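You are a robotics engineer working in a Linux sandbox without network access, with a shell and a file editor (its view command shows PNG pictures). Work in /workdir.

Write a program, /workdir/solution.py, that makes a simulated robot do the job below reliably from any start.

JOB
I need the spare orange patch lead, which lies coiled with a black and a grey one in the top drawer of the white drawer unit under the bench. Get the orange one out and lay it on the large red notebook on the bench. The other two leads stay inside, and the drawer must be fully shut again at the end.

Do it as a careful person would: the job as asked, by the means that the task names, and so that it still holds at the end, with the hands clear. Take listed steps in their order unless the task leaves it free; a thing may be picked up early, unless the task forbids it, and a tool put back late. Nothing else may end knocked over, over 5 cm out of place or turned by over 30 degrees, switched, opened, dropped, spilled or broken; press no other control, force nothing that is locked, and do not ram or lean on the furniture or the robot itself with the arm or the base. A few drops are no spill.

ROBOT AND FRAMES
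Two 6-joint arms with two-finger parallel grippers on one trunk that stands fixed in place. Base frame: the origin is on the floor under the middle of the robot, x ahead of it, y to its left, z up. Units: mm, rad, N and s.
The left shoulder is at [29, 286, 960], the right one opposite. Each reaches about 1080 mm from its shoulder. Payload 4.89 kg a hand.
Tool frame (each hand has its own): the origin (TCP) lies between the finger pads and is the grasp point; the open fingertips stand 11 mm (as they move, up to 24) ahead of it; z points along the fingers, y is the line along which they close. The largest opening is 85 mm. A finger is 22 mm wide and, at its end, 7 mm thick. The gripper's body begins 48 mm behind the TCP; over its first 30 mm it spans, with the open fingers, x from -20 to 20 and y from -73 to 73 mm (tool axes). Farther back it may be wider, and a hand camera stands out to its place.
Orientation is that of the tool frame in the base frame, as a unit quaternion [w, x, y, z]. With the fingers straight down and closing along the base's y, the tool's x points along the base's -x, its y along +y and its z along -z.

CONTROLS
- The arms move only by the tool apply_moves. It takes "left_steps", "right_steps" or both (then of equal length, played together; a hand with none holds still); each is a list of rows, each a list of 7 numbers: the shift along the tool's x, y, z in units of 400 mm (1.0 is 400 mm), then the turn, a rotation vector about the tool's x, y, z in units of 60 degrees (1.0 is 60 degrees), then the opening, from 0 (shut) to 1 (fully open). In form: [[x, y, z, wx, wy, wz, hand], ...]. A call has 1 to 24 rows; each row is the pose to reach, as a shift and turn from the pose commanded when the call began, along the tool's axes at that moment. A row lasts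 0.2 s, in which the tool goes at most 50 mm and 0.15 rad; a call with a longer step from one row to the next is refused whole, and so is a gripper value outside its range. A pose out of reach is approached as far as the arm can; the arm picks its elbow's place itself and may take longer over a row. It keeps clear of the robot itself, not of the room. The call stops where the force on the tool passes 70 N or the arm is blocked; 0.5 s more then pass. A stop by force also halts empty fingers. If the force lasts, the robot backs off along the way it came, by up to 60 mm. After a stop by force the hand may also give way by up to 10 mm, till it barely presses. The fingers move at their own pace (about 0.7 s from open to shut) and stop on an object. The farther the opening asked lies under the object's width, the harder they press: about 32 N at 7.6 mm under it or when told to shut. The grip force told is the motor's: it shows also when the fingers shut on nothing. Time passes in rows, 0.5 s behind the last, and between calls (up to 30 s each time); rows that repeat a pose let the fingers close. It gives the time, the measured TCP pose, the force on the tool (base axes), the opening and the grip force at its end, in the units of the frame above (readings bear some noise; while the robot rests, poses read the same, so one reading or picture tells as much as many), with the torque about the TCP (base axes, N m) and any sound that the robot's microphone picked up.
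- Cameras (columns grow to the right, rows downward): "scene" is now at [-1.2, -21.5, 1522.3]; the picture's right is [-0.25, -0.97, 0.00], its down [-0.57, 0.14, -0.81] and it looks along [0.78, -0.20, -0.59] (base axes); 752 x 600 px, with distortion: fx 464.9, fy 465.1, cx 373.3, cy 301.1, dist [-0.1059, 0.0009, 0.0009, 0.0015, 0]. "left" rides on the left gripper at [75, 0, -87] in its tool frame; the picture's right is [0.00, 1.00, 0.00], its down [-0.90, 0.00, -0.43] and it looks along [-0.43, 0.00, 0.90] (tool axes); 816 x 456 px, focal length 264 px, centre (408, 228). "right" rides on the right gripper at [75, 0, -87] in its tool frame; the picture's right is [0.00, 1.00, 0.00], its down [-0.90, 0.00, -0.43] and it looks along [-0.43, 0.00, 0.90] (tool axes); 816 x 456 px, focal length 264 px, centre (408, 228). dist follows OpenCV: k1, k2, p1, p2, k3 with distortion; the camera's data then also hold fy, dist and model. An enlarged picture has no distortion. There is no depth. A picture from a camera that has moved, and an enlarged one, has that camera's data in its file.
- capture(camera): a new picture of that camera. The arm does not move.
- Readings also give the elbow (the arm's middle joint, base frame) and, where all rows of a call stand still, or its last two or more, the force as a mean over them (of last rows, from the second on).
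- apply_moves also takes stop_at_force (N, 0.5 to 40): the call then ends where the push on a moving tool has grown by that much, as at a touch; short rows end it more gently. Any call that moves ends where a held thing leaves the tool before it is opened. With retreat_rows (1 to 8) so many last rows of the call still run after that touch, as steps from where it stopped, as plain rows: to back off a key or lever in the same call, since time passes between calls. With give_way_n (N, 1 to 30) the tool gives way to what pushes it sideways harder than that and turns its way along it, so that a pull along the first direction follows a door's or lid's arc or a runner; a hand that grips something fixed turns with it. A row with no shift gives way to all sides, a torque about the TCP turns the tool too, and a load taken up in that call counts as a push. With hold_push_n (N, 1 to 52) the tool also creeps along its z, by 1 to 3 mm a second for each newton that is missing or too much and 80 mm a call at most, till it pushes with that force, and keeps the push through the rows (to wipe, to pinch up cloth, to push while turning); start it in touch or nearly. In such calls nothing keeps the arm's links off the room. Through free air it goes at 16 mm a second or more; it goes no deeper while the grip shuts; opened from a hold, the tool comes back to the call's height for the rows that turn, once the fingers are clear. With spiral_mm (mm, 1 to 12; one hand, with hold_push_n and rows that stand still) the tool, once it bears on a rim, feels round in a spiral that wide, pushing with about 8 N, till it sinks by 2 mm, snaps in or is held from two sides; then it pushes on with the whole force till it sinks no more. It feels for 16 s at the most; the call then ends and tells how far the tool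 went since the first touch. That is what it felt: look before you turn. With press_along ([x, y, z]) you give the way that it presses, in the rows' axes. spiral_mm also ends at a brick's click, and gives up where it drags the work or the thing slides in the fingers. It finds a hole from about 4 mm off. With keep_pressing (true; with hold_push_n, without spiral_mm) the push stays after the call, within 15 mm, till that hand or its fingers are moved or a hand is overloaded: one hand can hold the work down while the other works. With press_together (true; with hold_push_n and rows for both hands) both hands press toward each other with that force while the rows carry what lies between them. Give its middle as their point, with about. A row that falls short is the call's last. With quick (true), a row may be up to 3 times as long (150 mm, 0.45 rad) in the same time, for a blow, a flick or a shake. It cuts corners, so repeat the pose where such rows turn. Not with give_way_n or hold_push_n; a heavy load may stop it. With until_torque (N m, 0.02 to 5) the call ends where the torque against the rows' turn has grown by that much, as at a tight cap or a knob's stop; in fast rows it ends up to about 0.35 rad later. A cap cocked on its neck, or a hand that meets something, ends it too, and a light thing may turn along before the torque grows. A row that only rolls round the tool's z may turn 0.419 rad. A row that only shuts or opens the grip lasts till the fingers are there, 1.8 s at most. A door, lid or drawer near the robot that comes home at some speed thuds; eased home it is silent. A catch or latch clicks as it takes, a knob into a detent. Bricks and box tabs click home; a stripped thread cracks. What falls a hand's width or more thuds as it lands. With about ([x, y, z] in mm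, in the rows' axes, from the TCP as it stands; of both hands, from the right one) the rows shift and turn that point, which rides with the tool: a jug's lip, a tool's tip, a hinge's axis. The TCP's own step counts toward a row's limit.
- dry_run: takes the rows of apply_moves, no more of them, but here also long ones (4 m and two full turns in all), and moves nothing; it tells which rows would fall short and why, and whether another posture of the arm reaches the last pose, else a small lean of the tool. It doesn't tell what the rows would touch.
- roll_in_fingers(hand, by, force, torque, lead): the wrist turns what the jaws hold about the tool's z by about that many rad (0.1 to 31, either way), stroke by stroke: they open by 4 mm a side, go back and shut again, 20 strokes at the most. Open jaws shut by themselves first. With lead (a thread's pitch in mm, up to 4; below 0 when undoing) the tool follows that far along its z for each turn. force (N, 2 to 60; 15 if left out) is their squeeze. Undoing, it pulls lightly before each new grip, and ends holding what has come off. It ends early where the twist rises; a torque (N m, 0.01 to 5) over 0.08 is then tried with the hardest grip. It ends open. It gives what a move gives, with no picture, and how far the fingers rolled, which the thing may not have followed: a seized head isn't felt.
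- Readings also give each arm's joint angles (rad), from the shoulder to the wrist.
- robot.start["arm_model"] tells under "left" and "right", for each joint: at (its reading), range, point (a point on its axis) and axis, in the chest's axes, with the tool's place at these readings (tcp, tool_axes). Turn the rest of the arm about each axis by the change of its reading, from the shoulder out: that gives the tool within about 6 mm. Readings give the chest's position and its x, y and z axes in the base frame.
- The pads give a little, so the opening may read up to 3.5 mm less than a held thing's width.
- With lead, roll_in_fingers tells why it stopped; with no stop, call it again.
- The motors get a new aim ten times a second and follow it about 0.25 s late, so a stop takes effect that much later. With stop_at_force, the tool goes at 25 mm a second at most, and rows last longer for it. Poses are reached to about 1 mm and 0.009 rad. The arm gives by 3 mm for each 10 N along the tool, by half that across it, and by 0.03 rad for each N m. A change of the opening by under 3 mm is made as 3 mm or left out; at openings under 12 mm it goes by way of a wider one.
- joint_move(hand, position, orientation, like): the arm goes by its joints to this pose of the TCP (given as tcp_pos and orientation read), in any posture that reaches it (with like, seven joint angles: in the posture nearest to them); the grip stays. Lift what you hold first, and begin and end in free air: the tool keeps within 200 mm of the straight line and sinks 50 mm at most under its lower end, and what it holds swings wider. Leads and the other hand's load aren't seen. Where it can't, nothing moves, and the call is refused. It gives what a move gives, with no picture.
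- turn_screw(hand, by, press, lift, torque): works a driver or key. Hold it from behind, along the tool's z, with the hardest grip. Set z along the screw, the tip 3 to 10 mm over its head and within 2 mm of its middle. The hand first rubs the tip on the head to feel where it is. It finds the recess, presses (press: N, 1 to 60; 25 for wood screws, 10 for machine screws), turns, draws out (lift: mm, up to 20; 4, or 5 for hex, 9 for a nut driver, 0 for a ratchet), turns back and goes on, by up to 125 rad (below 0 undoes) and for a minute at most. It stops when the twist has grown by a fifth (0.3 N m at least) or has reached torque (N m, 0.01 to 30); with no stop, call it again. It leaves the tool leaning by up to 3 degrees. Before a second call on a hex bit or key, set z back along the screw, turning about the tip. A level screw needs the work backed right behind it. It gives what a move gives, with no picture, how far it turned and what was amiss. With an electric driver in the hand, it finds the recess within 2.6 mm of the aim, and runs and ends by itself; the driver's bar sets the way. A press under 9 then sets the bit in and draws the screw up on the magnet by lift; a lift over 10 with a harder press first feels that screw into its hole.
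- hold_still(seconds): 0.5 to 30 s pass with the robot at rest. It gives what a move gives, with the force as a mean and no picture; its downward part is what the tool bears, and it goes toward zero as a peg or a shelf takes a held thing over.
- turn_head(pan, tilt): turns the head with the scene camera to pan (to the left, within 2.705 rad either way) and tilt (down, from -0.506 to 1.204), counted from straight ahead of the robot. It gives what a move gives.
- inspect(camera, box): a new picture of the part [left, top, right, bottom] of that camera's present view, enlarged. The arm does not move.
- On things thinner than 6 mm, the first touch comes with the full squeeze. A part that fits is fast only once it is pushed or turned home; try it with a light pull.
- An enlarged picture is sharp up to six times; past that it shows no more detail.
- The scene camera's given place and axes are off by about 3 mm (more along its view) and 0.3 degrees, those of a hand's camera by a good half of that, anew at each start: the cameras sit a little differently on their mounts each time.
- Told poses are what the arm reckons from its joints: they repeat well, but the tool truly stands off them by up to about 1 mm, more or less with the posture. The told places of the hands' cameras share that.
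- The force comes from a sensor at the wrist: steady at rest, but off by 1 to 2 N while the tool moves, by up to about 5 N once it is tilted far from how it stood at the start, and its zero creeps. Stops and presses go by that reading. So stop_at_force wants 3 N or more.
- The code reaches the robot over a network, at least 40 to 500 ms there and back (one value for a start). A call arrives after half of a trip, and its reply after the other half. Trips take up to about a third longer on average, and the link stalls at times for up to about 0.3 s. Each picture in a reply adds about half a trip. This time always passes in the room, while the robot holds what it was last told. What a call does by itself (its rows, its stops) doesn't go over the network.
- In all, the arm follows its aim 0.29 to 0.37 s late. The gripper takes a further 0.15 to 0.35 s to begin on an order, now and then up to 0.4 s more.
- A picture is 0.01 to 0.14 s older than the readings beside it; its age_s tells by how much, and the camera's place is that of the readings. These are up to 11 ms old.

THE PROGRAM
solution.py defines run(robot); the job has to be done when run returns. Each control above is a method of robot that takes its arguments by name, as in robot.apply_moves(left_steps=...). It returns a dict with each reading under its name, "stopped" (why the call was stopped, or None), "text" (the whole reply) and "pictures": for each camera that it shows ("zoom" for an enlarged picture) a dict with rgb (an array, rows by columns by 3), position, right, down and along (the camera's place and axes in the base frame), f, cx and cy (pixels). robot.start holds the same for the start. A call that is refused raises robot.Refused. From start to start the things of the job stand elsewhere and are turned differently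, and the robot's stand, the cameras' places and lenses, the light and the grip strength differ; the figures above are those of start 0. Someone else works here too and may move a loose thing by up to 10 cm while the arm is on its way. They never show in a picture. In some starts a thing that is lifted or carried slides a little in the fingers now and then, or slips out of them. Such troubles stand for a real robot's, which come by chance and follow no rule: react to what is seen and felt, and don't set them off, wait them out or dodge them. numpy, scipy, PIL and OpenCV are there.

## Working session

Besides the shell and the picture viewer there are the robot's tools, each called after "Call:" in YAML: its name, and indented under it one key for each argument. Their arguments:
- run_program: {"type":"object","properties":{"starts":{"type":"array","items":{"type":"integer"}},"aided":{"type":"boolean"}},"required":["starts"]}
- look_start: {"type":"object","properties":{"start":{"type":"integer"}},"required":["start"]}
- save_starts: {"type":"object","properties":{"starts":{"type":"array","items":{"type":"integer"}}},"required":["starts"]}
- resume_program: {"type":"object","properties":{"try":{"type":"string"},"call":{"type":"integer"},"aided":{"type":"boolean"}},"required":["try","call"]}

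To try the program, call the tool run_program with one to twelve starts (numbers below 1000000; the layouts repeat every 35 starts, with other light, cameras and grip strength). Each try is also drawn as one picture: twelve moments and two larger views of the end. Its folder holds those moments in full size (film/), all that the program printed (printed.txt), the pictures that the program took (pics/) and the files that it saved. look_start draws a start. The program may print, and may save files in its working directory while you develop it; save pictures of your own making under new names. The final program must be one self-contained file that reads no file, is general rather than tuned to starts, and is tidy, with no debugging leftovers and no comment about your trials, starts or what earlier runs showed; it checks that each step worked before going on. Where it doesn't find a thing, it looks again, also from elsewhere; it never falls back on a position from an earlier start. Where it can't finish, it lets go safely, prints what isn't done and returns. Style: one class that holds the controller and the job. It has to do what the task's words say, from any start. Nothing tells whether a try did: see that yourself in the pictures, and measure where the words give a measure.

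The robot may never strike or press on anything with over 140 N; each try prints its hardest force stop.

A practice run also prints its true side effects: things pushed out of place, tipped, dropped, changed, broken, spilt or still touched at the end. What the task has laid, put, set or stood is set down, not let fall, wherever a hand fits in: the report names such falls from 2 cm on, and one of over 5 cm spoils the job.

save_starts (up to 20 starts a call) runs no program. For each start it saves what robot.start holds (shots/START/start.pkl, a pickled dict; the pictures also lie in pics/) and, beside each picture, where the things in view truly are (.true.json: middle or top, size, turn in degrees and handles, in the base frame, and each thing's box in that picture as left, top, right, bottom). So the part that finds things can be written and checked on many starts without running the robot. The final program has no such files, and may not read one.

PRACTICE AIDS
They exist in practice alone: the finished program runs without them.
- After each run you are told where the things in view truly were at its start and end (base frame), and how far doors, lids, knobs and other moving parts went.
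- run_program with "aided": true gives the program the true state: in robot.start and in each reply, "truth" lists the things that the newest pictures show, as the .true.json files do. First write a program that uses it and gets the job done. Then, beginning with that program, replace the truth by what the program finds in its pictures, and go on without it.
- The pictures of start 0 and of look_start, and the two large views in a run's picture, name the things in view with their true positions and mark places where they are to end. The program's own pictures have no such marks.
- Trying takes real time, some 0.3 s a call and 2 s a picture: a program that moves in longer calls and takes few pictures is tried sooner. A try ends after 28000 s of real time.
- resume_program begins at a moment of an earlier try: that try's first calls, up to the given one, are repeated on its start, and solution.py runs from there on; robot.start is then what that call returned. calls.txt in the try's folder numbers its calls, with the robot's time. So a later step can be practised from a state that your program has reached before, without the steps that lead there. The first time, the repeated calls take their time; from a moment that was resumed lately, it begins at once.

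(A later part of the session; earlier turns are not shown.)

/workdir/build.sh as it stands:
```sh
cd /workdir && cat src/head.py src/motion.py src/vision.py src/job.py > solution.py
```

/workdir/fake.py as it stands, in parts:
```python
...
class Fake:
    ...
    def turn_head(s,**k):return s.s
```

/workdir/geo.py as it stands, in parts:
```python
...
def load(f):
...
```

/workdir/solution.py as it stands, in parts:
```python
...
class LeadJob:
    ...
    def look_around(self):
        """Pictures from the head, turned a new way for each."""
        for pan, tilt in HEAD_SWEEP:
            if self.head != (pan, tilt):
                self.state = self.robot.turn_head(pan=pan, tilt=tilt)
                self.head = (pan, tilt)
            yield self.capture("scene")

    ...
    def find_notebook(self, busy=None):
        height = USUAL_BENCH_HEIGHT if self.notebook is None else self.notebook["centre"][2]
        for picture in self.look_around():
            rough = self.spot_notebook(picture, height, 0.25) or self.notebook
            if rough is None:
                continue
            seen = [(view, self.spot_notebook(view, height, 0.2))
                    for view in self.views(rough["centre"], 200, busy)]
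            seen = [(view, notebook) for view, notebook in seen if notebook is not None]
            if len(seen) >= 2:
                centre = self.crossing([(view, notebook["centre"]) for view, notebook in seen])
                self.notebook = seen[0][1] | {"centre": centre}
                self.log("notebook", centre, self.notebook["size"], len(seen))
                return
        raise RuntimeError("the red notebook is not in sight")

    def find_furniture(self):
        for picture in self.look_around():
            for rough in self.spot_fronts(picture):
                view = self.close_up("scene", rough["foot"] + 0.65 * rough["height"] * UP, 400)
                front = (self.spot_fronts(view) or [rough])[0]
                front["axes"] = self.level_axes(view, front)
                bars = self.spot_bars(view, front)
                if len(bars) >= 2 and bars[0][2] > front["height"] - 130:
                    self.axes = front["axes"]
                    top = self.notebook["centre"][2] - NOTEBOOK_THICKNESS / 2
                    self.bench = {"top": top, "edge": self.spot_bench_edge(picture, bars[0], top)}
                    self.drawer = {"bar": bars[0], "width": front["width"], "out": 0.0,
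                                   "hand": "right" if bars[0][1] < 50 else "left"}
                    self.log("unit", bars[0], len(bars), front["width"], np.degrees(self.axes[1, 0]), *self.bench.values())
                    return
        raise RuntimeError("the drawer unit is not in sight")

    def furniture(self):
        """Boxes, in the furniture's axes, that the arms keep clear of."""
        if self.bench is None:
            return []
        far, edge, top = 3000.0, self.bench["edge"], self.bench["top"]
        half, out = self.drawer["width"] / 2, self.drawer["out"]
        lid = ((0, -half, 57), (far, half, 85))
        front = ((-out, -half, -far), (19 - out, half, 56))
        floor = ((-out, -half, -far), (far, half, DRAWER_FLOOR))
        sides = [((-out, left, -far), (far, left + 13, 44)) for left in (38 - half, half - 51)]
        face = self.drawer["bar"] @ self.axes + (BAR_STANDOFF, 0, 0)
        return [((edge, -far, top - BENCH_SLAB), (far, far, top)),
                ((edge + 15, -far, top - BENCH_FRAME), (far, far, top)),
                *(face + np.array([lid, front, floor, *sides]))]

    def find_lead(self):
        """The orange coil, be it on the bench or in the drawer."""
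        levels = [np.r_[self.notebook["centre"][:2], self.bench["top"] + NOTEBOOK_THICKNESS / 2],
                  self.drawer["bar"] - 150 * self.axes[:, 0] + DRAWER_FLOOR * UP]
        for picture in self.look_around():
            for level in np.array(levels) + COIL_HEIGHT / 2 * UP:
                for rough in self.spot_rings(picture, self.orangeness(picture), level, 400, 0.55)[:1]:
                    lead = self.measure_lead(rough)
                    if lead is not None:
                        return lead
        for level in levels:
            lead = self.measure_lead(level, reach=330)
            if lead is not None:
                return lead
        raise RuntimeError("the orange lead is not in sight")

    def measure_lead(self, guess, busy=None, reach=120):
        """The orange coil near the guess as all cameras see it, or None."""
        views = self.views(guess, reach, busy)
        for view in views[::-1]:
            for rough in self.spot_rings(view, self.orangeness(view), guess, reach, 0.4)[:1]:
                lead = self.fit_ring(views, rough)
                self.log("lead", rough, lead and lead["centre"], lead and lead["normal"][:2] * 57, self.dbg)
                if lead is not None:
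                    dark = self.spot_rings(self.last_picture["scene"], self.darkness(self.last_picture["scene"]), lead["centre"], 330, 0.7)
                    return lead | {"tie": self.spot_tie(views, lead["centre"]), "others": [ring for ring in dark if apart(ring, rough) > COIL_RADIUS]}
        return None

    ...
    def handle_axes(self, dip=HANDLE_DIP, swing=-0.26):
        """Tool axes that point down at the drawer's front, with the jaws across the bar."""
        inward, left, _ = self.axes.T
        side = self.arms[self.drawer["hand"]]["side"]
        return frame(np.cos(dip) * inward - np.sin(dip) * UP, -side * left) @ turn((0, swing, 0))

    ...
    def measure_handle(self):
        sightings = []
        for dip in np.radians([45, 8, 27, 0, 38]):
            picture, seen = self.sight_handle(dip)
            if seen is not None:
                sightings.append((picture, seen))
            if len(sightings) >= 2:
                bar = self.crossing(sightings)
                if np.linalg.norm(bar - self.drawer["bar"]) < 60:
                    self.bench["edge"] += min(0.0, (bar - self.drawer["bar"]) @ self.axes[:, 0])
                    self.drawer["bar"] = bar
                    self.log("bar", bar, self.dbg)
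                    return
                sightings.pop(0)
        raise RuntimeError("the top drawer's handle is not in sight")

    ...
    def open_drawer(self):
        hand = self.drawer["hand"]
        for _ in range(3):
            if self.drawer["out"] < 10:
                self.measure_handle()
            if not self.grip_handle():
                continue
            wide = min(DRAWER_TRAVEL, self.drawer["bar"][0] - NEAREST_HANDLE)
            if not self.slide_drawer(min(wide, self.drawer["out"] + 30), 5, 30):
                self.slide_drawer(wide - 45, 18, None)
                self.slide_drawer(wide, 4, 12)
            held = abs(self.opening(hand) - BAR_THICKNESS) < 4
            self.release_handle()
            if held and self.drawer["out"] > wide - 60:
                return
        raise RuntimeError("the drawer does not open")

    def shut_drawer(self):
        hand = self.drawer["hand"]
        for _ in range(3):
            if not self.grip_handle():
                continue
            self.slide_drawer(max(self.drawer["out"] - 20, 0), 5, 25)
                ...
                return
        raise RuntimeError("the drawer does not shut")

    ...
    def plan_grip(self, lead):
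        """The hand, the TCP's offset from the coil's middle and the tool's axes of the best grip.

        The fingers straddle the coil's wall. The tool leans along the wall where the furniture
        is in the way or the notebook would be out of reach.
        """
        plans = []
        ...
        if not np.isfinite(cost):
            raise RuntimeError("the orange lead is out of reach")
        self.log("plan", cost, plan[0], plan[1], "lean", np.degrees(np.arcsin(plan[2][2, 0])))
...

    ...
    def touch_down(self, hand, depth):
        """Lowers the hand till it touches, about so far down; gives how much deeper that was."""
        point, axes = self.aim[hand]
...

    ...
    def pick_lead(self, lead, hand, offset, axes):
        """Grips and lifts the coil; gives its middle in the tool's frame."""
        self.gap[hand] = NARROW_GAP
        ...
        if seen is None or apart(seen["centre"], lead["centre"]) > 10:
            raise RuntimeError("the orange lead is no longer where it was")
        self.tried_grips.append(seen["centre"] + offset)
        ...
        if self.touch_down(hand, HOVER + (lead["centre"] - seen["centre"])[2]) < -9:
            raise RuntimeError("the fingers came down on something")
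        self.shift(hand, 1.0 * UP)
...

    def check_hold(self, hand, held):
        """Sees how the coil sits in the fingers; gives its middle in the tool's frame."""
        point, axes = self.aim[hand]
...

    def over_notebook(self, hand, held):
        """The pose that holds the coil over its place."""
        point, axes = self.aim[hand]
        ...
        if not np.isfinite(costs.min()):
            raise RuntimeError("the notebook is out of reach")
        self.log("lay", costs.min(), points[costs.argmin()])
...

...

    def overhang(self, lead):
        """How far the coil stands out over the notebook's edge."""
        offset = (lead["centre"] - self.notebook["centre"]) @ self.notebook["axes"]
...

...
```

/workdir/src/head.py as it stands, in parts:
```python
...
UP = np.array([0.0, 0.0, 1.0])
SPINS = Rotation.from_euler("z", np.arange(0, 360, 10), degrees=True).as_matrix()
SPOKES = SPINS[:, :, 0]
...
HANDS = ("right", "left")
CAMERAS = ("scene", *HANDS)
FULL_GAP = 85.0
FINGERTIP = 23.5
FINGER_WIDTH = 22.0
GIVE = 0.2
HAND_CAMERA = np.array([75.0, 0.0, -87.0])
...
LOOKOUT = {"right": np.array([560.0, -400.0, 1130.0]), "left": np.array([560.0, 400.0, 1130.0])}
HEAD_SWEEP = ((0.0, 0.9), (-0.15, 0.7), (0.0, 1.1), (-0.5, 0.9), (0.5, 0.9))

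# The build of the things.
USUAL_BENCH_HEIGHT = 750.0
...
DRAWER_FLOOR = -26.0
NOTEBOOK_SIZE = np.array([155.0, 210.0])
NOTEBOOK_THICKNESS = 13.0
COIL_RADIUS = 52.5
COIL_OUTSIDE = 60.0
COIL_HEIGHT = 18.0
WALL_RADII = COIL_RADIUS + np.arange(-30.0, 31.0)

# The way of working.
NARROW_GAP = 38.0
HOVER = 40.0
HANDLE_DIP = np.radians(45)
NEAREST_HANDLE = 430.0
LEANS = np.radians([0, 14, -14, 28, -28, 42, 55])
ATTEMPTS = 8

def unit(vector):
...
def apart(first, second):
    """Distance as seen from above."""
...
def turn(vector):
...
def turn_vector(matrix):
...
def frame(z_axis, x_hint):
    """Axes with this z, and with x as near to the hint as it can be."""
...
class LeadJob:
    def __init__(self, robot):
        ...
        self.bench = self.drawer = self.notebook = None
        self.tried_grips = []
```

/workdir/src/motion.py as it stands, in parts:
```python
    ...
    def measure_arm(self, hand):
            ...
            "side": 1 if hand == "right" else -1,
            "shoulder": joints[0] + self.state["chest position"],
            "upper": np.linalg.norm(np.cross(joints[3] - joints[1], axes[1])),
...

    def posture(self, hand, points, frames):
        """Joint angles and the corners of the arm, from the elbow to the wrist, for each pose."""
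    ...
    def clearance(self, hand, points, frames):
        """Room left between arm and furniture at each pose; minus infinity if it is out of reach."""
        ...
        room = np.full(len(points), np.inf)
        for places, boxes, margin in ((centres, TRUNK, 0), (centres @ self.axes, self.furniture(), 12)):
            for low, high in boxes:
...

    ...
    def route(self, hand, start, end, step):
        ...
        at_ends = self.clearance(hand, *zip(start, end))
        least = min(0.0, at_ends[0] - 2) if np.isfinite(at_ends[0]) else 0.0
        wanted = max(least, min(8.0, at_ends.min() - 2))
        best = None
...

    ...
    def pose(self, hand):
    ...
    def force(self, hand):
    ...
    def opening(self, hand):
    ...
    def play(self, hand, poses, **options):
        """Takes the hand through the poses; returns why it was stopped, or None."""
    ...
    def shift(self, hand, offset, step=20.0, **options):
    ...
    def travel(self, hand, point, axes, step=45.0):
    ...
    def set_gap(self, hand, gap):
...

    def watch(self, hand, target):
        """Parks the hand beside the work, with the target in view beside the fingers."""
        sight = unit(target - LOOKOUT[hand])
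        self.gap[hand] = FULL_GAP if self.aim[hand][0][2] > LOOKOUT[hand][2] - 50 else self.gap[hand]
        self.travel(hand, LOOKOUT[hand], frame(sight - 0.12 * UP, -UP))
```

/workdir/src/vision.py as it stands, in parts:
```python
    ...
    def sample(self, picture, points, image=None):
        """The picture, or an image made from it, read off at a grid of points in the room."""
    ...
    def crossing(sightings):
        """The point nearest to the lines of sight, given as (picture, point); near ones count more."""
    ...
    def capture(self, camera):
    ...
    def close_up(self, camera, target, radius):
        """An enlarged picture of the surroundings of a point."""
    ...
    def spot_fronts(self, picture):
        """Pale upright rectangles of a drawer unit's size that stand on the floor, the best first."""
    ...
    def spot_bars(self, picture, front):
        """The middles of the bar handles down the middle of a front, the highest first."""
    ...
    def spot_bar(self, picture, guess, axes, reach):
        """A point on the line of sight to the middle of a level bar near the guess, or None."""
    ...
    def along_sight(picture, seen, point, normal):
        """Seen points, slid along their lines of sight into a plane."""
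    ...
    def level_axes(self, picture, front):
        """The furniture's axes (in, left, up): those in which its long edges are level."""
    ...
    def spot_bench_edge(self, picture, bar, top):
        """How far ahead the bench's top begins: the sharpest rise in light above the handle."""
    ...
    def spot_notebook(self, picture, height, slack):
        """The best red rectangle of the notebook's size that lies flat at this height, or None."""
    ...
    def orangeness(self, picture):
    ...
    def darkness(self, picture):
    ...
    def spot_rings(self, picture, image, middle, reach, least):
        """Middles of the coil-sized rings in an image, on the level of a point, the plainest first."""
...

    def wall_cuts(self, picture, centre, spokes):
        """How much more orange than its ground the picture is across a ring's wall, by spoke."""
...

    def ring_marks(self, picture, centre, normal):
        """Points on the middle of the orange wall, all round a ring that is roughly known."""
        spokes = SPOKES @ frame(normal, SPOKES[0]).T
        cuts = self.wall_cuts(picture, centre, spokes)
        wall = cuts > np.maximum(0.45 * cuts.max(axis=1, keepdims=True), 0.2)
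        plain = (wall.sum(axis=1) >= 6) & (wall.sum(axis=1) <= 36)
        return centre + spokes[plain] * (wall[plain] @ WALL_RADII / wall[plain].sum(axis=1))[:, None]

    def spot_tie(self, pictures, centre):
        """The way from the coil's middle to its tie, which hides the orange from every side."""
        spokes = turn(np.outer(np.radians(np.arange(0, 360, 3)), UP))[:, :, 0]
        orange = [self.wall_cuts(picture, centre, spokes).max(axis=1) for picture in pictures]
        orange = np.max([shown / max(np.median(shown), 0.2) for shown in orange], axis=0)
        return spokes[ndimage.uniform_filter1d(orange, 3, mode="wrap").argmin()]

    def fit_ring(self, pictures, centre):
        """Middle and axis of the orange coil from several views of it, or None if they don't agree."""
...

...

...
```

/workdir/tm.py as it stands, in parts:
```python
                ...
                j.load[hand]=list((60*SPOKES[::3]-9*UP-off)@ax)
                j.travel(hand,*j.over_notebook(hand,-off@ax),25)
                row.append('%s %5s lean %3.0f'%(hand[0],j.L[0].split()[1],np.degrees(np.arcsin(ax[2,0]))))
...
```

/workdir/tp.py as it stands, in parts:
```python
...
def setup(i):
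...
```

```bash
cd /workdir && python - <<'EOF'
s=open('src/vision.py').read()
a=s.index("    def wall_cuts");b=s.index("    def fit_ring")
s=s[:a]+'''    def ring_marks(self, picture, centre, normal):
        """Points on the middle of the orange wall, all round a ring that is roughly known."""
        radii = COIL_RADIUS + np.arange(-30.0, 31.0)
        spokes = SPOKES @ frame(normal, SPOKES[0]).T
        cuts = self.sample(picture, centre + radii[:, None] * spokes[:, None], self.orangeness(picture))
        cuts = cuts - np.maximum(cuts[:, :8].min(axis=1), cuts[:, -8:].min(axis=1))[:, None]
        peaks = cuts.max(axis=1)
        wall = cuts > 0.45 * peaks[:, None]
        widths = wall.sum(axis=1)
        plain = (widths >= 6) & (widths <= 36) & (peaks > max(0.55 * np.percentile(peaks, 80), 0.25))
        return centre + spokes[plain] * (wall[plain] @ radii / widths[plain])[:, None]

'''+s[b:]
open('src/vision.py','w').write(s)
m=open('src/motion.py').read()
m=m.replace('''        least = min(0.0, at_ends[0] - 2) if np.isfinite(at_ends[0]) else 0.0
''','''        least = min(0.0, max(at_ends[0] - 2, -3 * MARGIN), max(at_ends[1] - 2, -MARGIN))
''').replace("self.furniture(), 12))","self.furniture(), MARGIN))")
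a=m.index("    def watch")
m=m[:a]+'''    def watch(self, hand, target):
        """Parks the hand beside the work, with the target in view between the open fingers."""
        axes = frame(target - LOOKOUT[hand], -UP) @ turn((0, 0.2, 0))
        point, now = self.aim[hand]
        if np.linalg.norm(point - LOOKOUT[hand]) > 10 or np.linalg.norm(turn_vector(now.T @ axes)) > 0.1:
            self.travel(hand, LOOKOUT[hand], axes)
        if self.gap[hand] < FULL_GAP:
            self.set_gap(hand, FULL_GAP)

'''
open('src/motion.py','w').write(m)
h=open('src/head.py').read()
h=h.replace("WALL_RADII = COIL_RADIUS + np.arange(-30.0, 31.0)\n","").replace("NARROW_GAP = 38.0\n","MARGIN = 12.0\nNARROW_GAP = 38.0\n")
h=h.replace("ATTEMPTS = 8","ATTEMPTS = 10")
open('src/head.py','w').write(h)
EOF
cat > src/job.py <<'EOF'
    # ------------------------------------------------------------------ looking

    def look_around(self):
        """Pictures from the head, turned a new way for each."""
        for pan, tilt in HEAD_SWEEP:
            if self.head != (pan, tilt):
                self.state = self.robot.turn_head(pan=pan, tilt=tilt)
                self.head = (pan, tilt)
            yield self.capture("scene")

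    def views(self, target, radius, busy=None):
        """Close-ups of a place from the head and from each hand that isn't busy."""
        free = [hand for hand in HANDS if hand != busy]
        for hand in free:
            self.watch(hand, target)
        return [self.close_up(camera, target, radius) for camera in ("scene", *free)]

    def park(self):
        for hand in HANDS:
            if np.linalg.norm(self.aim[hand][0] - LOOKOUT[hand]) > 10:
                self.watch(hand, AHEAD if self.notebook is None else self.notebook["centre"])

    def find_notebook(self):
        guess = AHEAD if self.notebook is None else self.notebook["centre"]
        for picture in self.look_around():
            rough = self.spot_notebook(picture, guess[2], 0.25)
            views = self.views(guess, 350) if rough is None else self.views(rough["centre"], 190)
            seen = [(view, self.spot_notebook(view, guess[2], 0.2)) for view in views]
            seen = sorted((pair for pair in seen if pair[1]), key=lambda pair: -pair[1]["fill"])
            for group in (*itertools.combinations(seen, 3), *itertools.combinations(seen, 2)):
                sightings = [(view, notebook["centre"]) for view, notebook in group]
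                centre = self.crossing(sightings)
                spread = max(apart(self.along_sight(*sighting, centre, UP), centre) for sighting in sightings)
                self.log("notebook", centre, group[0][1]["size"], len(group), spread, rough is None)
                if spread < 20 and (self.notebook is None or abs(centre[2] - guess[2]) < 12):
                    self.notebook = group[0][1] | {"centre": centre}
                    return
        raise RuntimeError("the red notebook is not in sight")

    def follow_notebook(self, busy):
        """Takes note if the notebook has been moved, though the busy arm may hide a part of it."""
        centre = self.notebook["centre"]
        seen = [self.spot_notebook(view, centre[2], 0.15) for view in self.views(centre, 260, busy)]
        nearest = min(filter(None, seen), key=lambda notebook: apart(notebook["centre"], centre), default=None)
        self.log("follow", *[n and (n["centre"] - centre)[:2] for n in seen])
        if nearest and apart(nearest["centre"], centre) > 18:
            self.notebook = nearest

    def find_furniture(self):
        for picture in self.look_around():
            for rough in self.spot_fronts(picture):
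                view = self.close_up("scene", rough["foot"] + 0.65 * rough["height"] * UP, 400)
                front = (self.spot_fronts(view) or [rough])[0]
                front["axes"] = self.level_axes(view, front)
                bars = self.spot_bars(view, front)
                if len(bars) >= 2 and bars[0][2] > front["height"] - 100:
                    self.axes = front["axes"]
                    top = self.notebook["centre"][2] - NOTEBOOK_THICKNESS / 2
                    self.bench = {"top": top, "edge": self.spot_bench_edge(picture, bars[0], top)}
                    self.drawer = {"bar": bars[0], "width": front["width"], "out": 0.0,
                                   "hand": "right" if bars[0][1] < 50 else "left"}
                    self.log("unit", bars[0], len(bars), front["width"], front["height"], np.degrees(self.axes[1, 0]), *self.bench.values(), self.head)
                    return
        raise RuntimeError("the drawer unit is not in sight")

    def furniture(self):
        """Boxes, in the furniture's axes, that the arms keep clear of."""
        if self.bench is None:
            return []
        far, edge, top = 3000.0, self.bench["edge"], self.bench["top"]
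        half, out = self.drawer["width"] / 2, self.drawer["out"]
        lid = ((0, -half, FRONT_TOP), (far, half, UNIT_TOP))
        front = ((-out, -half, -far), (FRONT_THICKNESS - out, half, FRONT_TOP))
        floor = ((-out, -half, -far), (far, half, DRAWER_FLOOR))
        sides = [((-out, left, -far), (far, left + SIDE_THICKNESS, SIDE_TOP))
                 for left in (SIDE_INSET - half, half - SIDE_INSET - SIDE_THICKNESS)]
        face = self.drawer["bar"] @ self.axes + (BAR_STANDOFF, 0, 0)
        return [((edge, -far, top - BENCH_SLAB), (far, far, top)),
                ((edge + BENCH_LIP, -far, top - BENCH_FRAME), (far, far, top)),
                *(face + np.array([lid, front, floor, *sides]))]

    def find_lead(self):
        """The orange coil, be it on the bench or in the drawer, and the other coils near it."""
        levels = [self.notebook["centre"] + COIL_HEIGHT / 2 * UP,
                  self.drawer["bar"] - 150 * self.axes[:, 0] + (DRAWER_FLOOR + COIL_HEIGHT / 2) * UP]
        spotted = ((rough, 120) for picture in self.look_around() for level in levels
                   for rough in self.spot_rings(picture, self.orangeness(picture), level, 300, 0.55)[:1])
        for guess, reach in itertools.chain(spotted, ((level, 300) for level in levels)):
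            lead = self.measure_lead(guess, reach=reach)
            if lead is not None:
                view = self.close_up("scene", lead["centre"], 260)
                rings = self.spot_rings(view, self.darkness(view), lead["centre"], 260, 0.7)
                self.log("others", *[ring[:2] for ring in rings])
                return lead | {"others": [ring for ring in rings if apart(ring, lead["centre"]) > 40]}
        raise RuntimeError("the orange lead is not in sight")

    def measure_lead(self, guess, busy=None, reach=120):
        """The orange coil near the guess as all cameras see it, or None."""
        views = self.views(guess, reach, busy) + ([self.capture(busy)] if busy else [])
        for view in reversed(views):
            for rough in self.spot_rings(view, self.orangeness(view), guess, reach, 0.4)[:1]:
                lead = self.fit_ring(views, rough)
                self.log("lead", rough, lead and lead["centre"], lead and lead["normal"][:2] * 57, self.dbg)
                if lead is not None:
                    return lead
        return None

    # ------------------------------------------------------------------ the drawer

    def handle(self):
        return self.drawer["bar"] - self.drawer["out"] * self.axes[:, 0]

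    def handle_axes(self, dip=HANDLE_DIP, swing=-0.26):
        """Tool axes that point down at the drawer's front, with the jaws across the bar."""
        inward, left, _ = self.axes.T
        side = self.arms[self.drawer["hand"]]["side"]
        return frame(np.cos(dip) * inward - np.sin(dip) * UP, -side * left) @ turn((0, swing, 0))

    def sight_handle(self, dip):
        """Looks at the shut drawer's bar from this angle; gives the picture and the point seen."""
        hand, bar, axes = self.drawer["hand"], self.drawer["bar"], self.handle_axes(swing=0.17)
        eye = bar - 290 * self.handle_axes(dip, 0)[:, 2]
        self.travel(hand, eye - axes @ HAND_CAMERA, axes)
        if self.gap[hand] < FULL_GAP:
            self.set_gap(hand, FULL_GAP)
        picture = self.close_up(hand, bar, 150)
        return picture, self.spot_bar(picture, bar, self.axes, 40)

    def measure_handle(self):
        """Fixes the shut drawer's bar by lines of sight from above and from in front."""
        for dips in np.radians([(45, 8), (40, 0), (34, 4)]):
            sightings = [self.sight_handle(dip) for dip in dips]
            if any(seen is None for _, seen in sightings):
                continue
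            correction = self.crossing(sightings) - self.drawer["bar"]
            if np.linalg.norm(correction) < 60:
                self.bench["edge"] += min(0.0, correction @ self.axes[:, 0])
                self.drawer["bar"] = self.drawer["bar"] + correction
                self.log("bar", self.drawer["bar"], self.dbg)
                return
        raise RuntimeError("the top drawer's handle is not in sight")

    def note_opening(self, picture, seen):
        """Takes from a sighting of its bar how far the drawer stands out."""
        if seen is not None:
            bar = self.along_sight(picture, seen, self.drawer["bar"], UP)
            self.drawer["out"] = max((self.drawer["bar"] - bar) @ self.axes[:, 0], 0.0)
        self.log("opening", self.drawer["out"], seen is not None and self.dbg)

    def look_for_handle(self):
        hand = self.drawer["hand"]
        self.watch(hand, self.handle())
        picture = self.close_up(hand, self.handle(), 220)
        self.note_opening(picture, self.spot_bar(picture, self.handle(), self.axes, 90))

    def pass_over_handle(self):
        """Stands the hand steeply over the bar if that is too near the trunk to come at it straight."""
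        if self.drawer["out"] > 250:
            point = self.handle() + 20 * self.axes[:, 0] + 110 * UP
            self.travel(self.drawer["hand"], point, self.handle_axes(HANDLE_DIP + 0.35), 35)

    def holds_handle(self):
        return abs(self.opening(self.drawer["hand"]) - BAR_THICKNESS) < 4

    def grip_handle(self):
        """Shuts the fingers on the bar and eases the strain; tells whether they hold it."""
        hand, axes = self.drawer["hand"], self.handle_axes()
        self.gap[hand] = NARROW_GAP
        self.pass_over_handle()
        self.travel(hand, self.handle() - 35 * axes[:, 2], axes, 25)
        free = self.force(hand)
        if not self.shift(hand, 35 * axes[:, 2], 5, stop_at_force=8):
            self.set_gap(hand, 0.0)
        self.log("handle", self.opening(hand), self.force(hand) - free)
        if self.holds_handle():
            self.shift(hand, GIVE * (self.force(hand) - free) * UP)
        return self.holds_handle()

    def release_handle(self):
        hand = self.drawer["hand"]
        self.set_gap(hand, NARROW_GAP)
        self.shift(hand, -35 * self.aim[hand][1][:, 2])
        self.pass_over_handle()

    def slide_drawer(self, out, step, **options):
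        """Slides the held drawer till it stands so far out; tells whether it got there."""
        hand, inward = self.drawer["hand"], self.axes[:, 0]
        stopped = self.shift(hand, (self.drawer["out"] - out) * inward, step, **options)
        self.drawer["out"] = (self.drawer["bar"] - self.aim[hand][0]) @ inward
        self.log("slide", self.drawer["out"], self.force(hand), self.opening(hand), stopped and stopped[30:70])
        return not stopped

    def open_drawer(self):
        wide = min(DRAWER_TRAVEL, self.drawer["bar"][0] - NEAREST_HANDLE)
        for _ in range(3):
            if self.grip_handle():
                self.drawer_shut = False
                if (self.slide_drawer(min(self.drawer["out"] + 30, wide - 45), 5, stop_at_force=30)
                        and self.slide_drawer(wide - 45, 18)):
                    self.slide_drawer(wide, 4, stop_at_force=12)
            opened = self.holds_handle() and self.drawer["out"] > wide - 50
            self.release_handle()
            if opened:
                return
            if self.drawer_shut:
                self.measure_handle()
            elif self.drawer["out"] > 15:
                self.look_for_handle()
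        raise RuntimeError("the drawer does not open")

    def shut_drawer(self):
        for _ in range(4):
            if self.grip_handle():
                if self.drawer["out"] < 50 or (self.slide_drawer(self.drawer["out"] - 20, 5, stop_at_force=25)
                                               and self.slide_drawer(25, 18)):
                    self.slide_drawer(-12, 2, stop_at_force=14)
            self.release_handle()
            if self.drawer["out"] > 30:
                self.look_for_handle()
                continue
            self.note_opening(*self.sight_handle(HANDLE_DIP))
            if self.drawer["out"] < 3.5:
                self.drawer_shut = True
                return
        raise RuntimeError("the drawer does not shut")

    # ------------------------------------------------------------------ the lead

    def layings(self, hand, offset, axes):
        """Poses that hold a coil, gripped so, over the notebook or short of it, with rolls and costs."""
        middle = self.notebook["centre"] + (COIL_HEIGHT / 2 + HOVER) * UP
        homeward = unit((self.arms[hand]["shoulder"] - middle) * LEVEL)
        short = np.repeat([0, 6, 12, 18, 26, 36, 50, 70, 100, 140], len(SPINS))
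        spins = np.resize(SPINS, (len(short), 3, 3))
        centres = middle + np.outer(short, homeward)
        points, frames = centres + spins @ offset, spins @ axes
        angles = self.posture(hand, points, frames)[0]
        stretch = np.maximum(0.7 - angles[:, 2], 0)
        costs = short + 10 * stretch + 0.03 * (points - centres) @ self.axes[:, 0]
        possible = ((centres @ self.axes[:, 0] > self.bench["edge"] + 40) | (short == 0)) \
            & (self.clearance(hand, points, frames) >= 0) \
            & np.isfinite(self.clearance(hand, points - HOVER * UP, frames))
        return points, frames, angles[:, 5], np.where(possible, costs, np.inf)

    @staticmethod
    def twist_cost(twists):
        return np.where(np.abs(twists) < 2.6, twists**2, np.inf)

    def plan_grip(self, lead):
        """The hand, the TCP's offset from the coil's middle and the tool's axes of the best grip.

        The fingers straddle the coil's wall. The tool leans along the wall where the furniture
        is in the way or the notebook would be out of reach.
        """
        plans = []
        for hand, lean, side in itertools.product(HANDS, LEANS, (1, -1)):
            axes = frame(np.array([np.sin(lean), 0, -np.cos(lean)]), SPOKES[0])
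            height = FINGERTIP * np.cos(lean) + FINGER_WIDTH / 2 * abs(np.sin(lean)) - COIL_HEIGHT / 2
            offset = np.array([-0.6 * FINGERTIP * np.sin(lean), side * COIL_RADIUS, height])
            offsets, frames = SPINS @ offset, SPINS @ axes
            points = lead["centre"] + offsets
            room = np.minimum(*(self.clearance(hand, points + rise * UP, frames) for rise in (0, HOVER)))
            costs = 30 * lean**2 + 5 * abs(lean) + np.interp(room, (-8, 0, 10), (150, 8, 0), np.inf)
            outer_fingers = lead["centre"] + offsets * (1 + 0.6 * NARROW_GAP / COIL_RADIUS)
            for other in lead["others"]:
                costs += np.interp(apart(outer_fingers, other) - COIL_OUTSIDE, (10, 20, 40), (200, 10, 0))
            for tried in self.tried_grips:
                costs += np.interp(np.linalg.norm(points - tried, axis=1), (0, 30), (6, 0))
            _, _, rolls, laying_costs = self.layings(hand, offset, axes)
            twists = self.posture(hand, points, frames)[0][:, 5, None] - rolls
            costs += (laying_costs + self.twist_cost(twists)).min(axis=1)
            plans.append((costs.min(), hand, offsets[costs.argmin()], frames[costs.argmin()]))
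        cost, *plan = min(plans, key=lambda plan: plan[0])
        if not np.isfinite(cost):
            raise RuntimeError("the orange lead is out of reach")
        self.log("plan", cost, plan[0], plan[1], "lean", np.degrees(np.arcsin(plan[2][2, 0])))
        return plan

    def touch_down(self, hand, depth, force):
        """Lowers the hand till it touches, about so far down; gives how much deeper that was."""
        point, axes = self.aim[hand]
        depths = np.r_[np.arange(5, depth - 12, 5), depth + np.arange(-12, 16, 2), np.arange(depth + 16, 350, 3)]
        poses = [(point - down * UP, axes) for down in depths]
        clear = np.logical_and.accumulate(self.clearance(hand, *zip(*poses)) > -MARGIN)
        self.play(hand, poses[:clear.sum()], stop_at_force=force)
        self.log("touch", point[2] - self.aim[hand][0][2] - depth, self.pose(hand)[0], self.force(hand))
        return point[2] - self.aim[hand][0][2] - depth

    def holds_lead(self, hand):
        return self.gap[hand] == 0 and 3 < self.opening(hand) < 28

    def pick_lead(self, lead, hand, offset, axes):
        """Grips and lifts the coil; gives its middle in the tool's frame."""
        self.gap[hand] = NARROW_GAP
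        self.travel(hand, lead["centre"] + offset + HOVER * UP, axes)
        seen = self.measure_lead(lead["centre"], hand)
        if seen is None or np.linalg.norm(seen["centre"] - lead["centre"]) > 12:
            raise RuntimeError("the orange lead is no longer where it was")
        self.tried_grips.append(seen["centre"] + offset)
        self.shift(hand, (seen["centre"] - lead["centre"]) * LEVEL)
        if self.touch_down(hand, HOVER + (lead["centre"] - seen["centre"])[2], 4) < -10:
            raise RuntimeError("the fingers came down on something")
        self.shift(hand, UP)
        self.set_gap(hand, 0.0)
        gripped = (seen["centre"] - self.aim[hand][0]) @ axes
        self.log("grip", self.opening(hand), self.force(hand))
        if not self.holds_lead(hand) or self.shift(hand, HOVER * UP, 8):
            raise RuntimeError("the orange lead did not come up with the fingers")
        held = self.check_hold(hand, gripped)
        if np.linalg.norm(held - gripped) > 16:
            raise RuntimeError("the orange lead hangs loosely in the fingers")
        return held

    def check_hold(self, hand, held):
        """Sees how the coil sits in the fingers; gives its middle in the tool's frame."""
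        point, axes = self.aim[hand]
        lead = self.measure_lead(point + axes @ held, hand) if self.holds_lead(hand) else None
        if lead is None:
            raise RuntimeError("the orange lead does not sit in the fingers")
        rim = lead["centre"] + COIL_OUTSIDE * SPOKES[::3] @ frame(lead["normal"], SPOKES[0]).T
        self.load[hand] = list((rim - COIL_HEIGHT / 2 * UP - point) @ axes)
        self.log("hold", (lead["centre"] - point) @ axes - held, self.opening(hand))
        return (lead["centre"] - point) @ axes

    def over_notebook(self, hand, held):
        """The pose that holds the coil over its place."""
        point, axes = self.aim[hand]
        sag = held @ axes[2] - COIL_HEIGHT / 2 - min(self.load[hand] @ axes[2])
        points, frames, rolls, costs = self.layings(hand, sag * UP - axes @ held, axes)
        costs += self.twist_cost(self.posture(hand, point[None], axes[None])[0][0, 5] - rolls)
        if not np.isfinite(costs.min()):
            raise RuntimeError("the notebook is out of reach")
        self.log("lay", costs.min(), points[costs.argmin()])
        return points[costs.argmin()], frames[costs.argmin()]

    def carry_lead(self, hand, held):
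        """Brings the coil over the notebook, looking again at both on arrival."""
        for _ in range(4):
            point, axes = self.over_notebook(hand, held)
            way = np.linalg.norm(point - self.aim[hand][0])
            self.travel(hand, point, axes, 25)
            if way < 20:
                return
            self.follow_notebook(hand)
            held = self.check_hold(hand, held)

    def set_down(self, hand):
        """Lowers what the hand holds till it rests, lets go and rises clear of it."""
        self.load[hand] = []
        if self.gap[hand] == 0 and self.opening(hand) > 3:
            self.touch_down(hand, HOVER, 7)
        self.set_gap(hand, NARROW_GAP)
        point, axes = self.aim[hand]
        if self.clearance(hand, point + HOVER * UP, axes)[0] > -MARGIN:
            self.shift(hand, HOVER * UP, 12)

    def overhang(self, lead):
        """How far the coil stands out over the notebook's edge."""
        offset = (lead["centre"] - self.notebook["centre"]) @ self.notebook["axes"]
        if not 0 < offset[2] < 30:
            return np.inf
        return np.max(np.abs(offset[:2]) + COIL_OUTSIDE - self.notebook["size"] / 2)

    def move_lead(self):
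        """Lays the orange lead on the notebook from wherever it is, till it is seen to lie there."""
        self.lead_laid, layings = False, 0
        for attempts_left in range(ATTEMPTS, -1, -1):
            self.park()
            self.find_notebook()
            lead = self.find_lead()
            self.log("overhang", self.overhang(lead))
            self.lead_laid = self.overhang(lead) < (8 if layings < 3 else COIL_OUTSIDE / 2)
            if self.lead_laid or not attempts_left:
                return
            hand, offset, axes = self.plan_grip(lead)
            try:
                self.carry_lead(hand, self.pick_lead(lead, hand, offset, axes))
                layings += 1
            except RuntimeError as trouble:
                print(f"Trying again: {trouble}.")
            finally:
                self.set_down(hand)

    # ------------------------------------------------------------------ the job

    def log(self, *what):
        np.set_printoptions(suppress=True, precision=1, linewidth=200)
        print("%.0f" % self.state["t"], *[round(float(w), 1) if isinstance(w, (float, np.floating)) else w for w in what], file=open("log.txt", "a"))

    def attempt(self, *steps):
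        """Takes the steps in their order, up to one that fails."""
        try:
            for step in steps:
                step()
        except (RuntimeError, self.robot.Refused) as trouble:
            print(f"Stopped: {trouble}.")

    def run(self):
        self.attempt(self.park, self.find_notebook, self.find_furniture, self.measure_handle,
                     self.open_drawer, self.move_lead)
        if not self.drawer_shut:
            self.attempt(self.shut_drawer)
        if self.drawer is not None and self.gap[self.drawer["hand"]] == 0:
            self.attempt(self.release_handle)
        if self.lead_laid:
            self.attempt(self.move_lead)
        self.attempt(self.park)
        if not self.lead_laid:
            print("Not done: the orange lead is not seen on the red notebook.")
        if not self.drawer_shut:
            print("Not done: the top drawer is not fully shut.")
        if self.lead_laid and self.drawer_shut:
            print("Done: the orange lead lies on the red notebook and the drawer is shut.")


def run(robot):
    LeadJob(robot).run()
EOF
python - <<'EOF'
h=open('/workdir/src/head.py').read()
h=h.replace("SPINS = ","LEVEL = np.array([1.0, 1.0, 0.0])\nSPINS = ",1)
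h=h.replace("HEAD_SWEEP =","AHEAD = np.array([900.0, 0.0, 750.0])  # where the search begins: arm's length, table height\nHEAD_SWEEP =")
a=h.index("# The build of the things.");b=h.index("NOTEBOOK_SIZE")
h=h[:a]+'''# The build of the things; the drawer's heights count from its bar.
BENCH_SLAB = 35.0
BENCH_LIP = 15.0
BENCH_FRAME = 95.0
PLINTH = 35.0
BAR_LENGTH = 170.0
BAR_THICKNESS = 12.0
BAR_STANDOFF = 36.0
UNIT_TOP = 85.0
FRONT_TOP = 56.0
FRONT_THICKNESS = 19.0
SIDE_TOP = 44.0
SIDE_INSET = 38.0
SIDE_THICKNESS = 13.0
DRAWER_FLOOR = -26.0
DRAWER_TRAVEL = 470.0
'''+h[b:]
h=h.replace("        self.tried_grips = []\n","        self.tried_grips = []\n        self.drawer_shut = True\n        self.lead_laid = False\n").replace("GIVE = 0.2","GIVE = 0.2  # mm for each newton")
h=h.replace('CAMERAS = ("scene", *HANDS)\n','')
open('/workdir/src/head.py','w').write(h)
EOF
sh build.sh
sed -i 's/j.travel(.right.,\*j.over_handle())/j.pass_over_handle()/' tp.py
python tp.py | grep -c FAIL; cat > tw.py <<'EOF'
from tp import *
j,H,N=setup(0);bad=0
for h in HANDS:
  for x in (380,430,500,560,650,800,950,1100,1300):
    for y in (-350,-250,-120,0,120,250,350):
      for z in (500,780):
        try:j.watch(h,np.array([x,y,z],float))
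        except RuntimeError:print(h[0],x,y,z,end='; ')
EOF
python tw.py; python tm.py | head -10
```

```text
0
r 380 -350 500; r 380 -350 780; l 380 350 500; l 380 350 780; H [815. -70. 516.] out 385.0
   116 l   1.2 lean   0 | l   1.3 lean   0 | r   0.8 lean   0
   150 l   0.5 lean   0 | l   0.5 lean   0 | r  -0.2 lean   0
   200 r  -0.5 lean   0 | r  -0.6 lean   0 | r  -0.6 lean   0
   300 r  -0.5 lean   0 | r  -0.6 lean   0 | r  -0.6 lean   0
   345 r   0.7 lean   0 | r   0.7 lean   0 | r   0.7 lean   0
   370 l   8.1 lean -28 | l   8.1 lean -28 | r   8.0 lean -28
   395 r  27.9 lean -28 | r  14.8 lean -28 | r  14.8 lean -28
   420  is out of reach |  is out of reach |  is out of reach
   445  is out of reach |  is out of reach |  is out of reach
```

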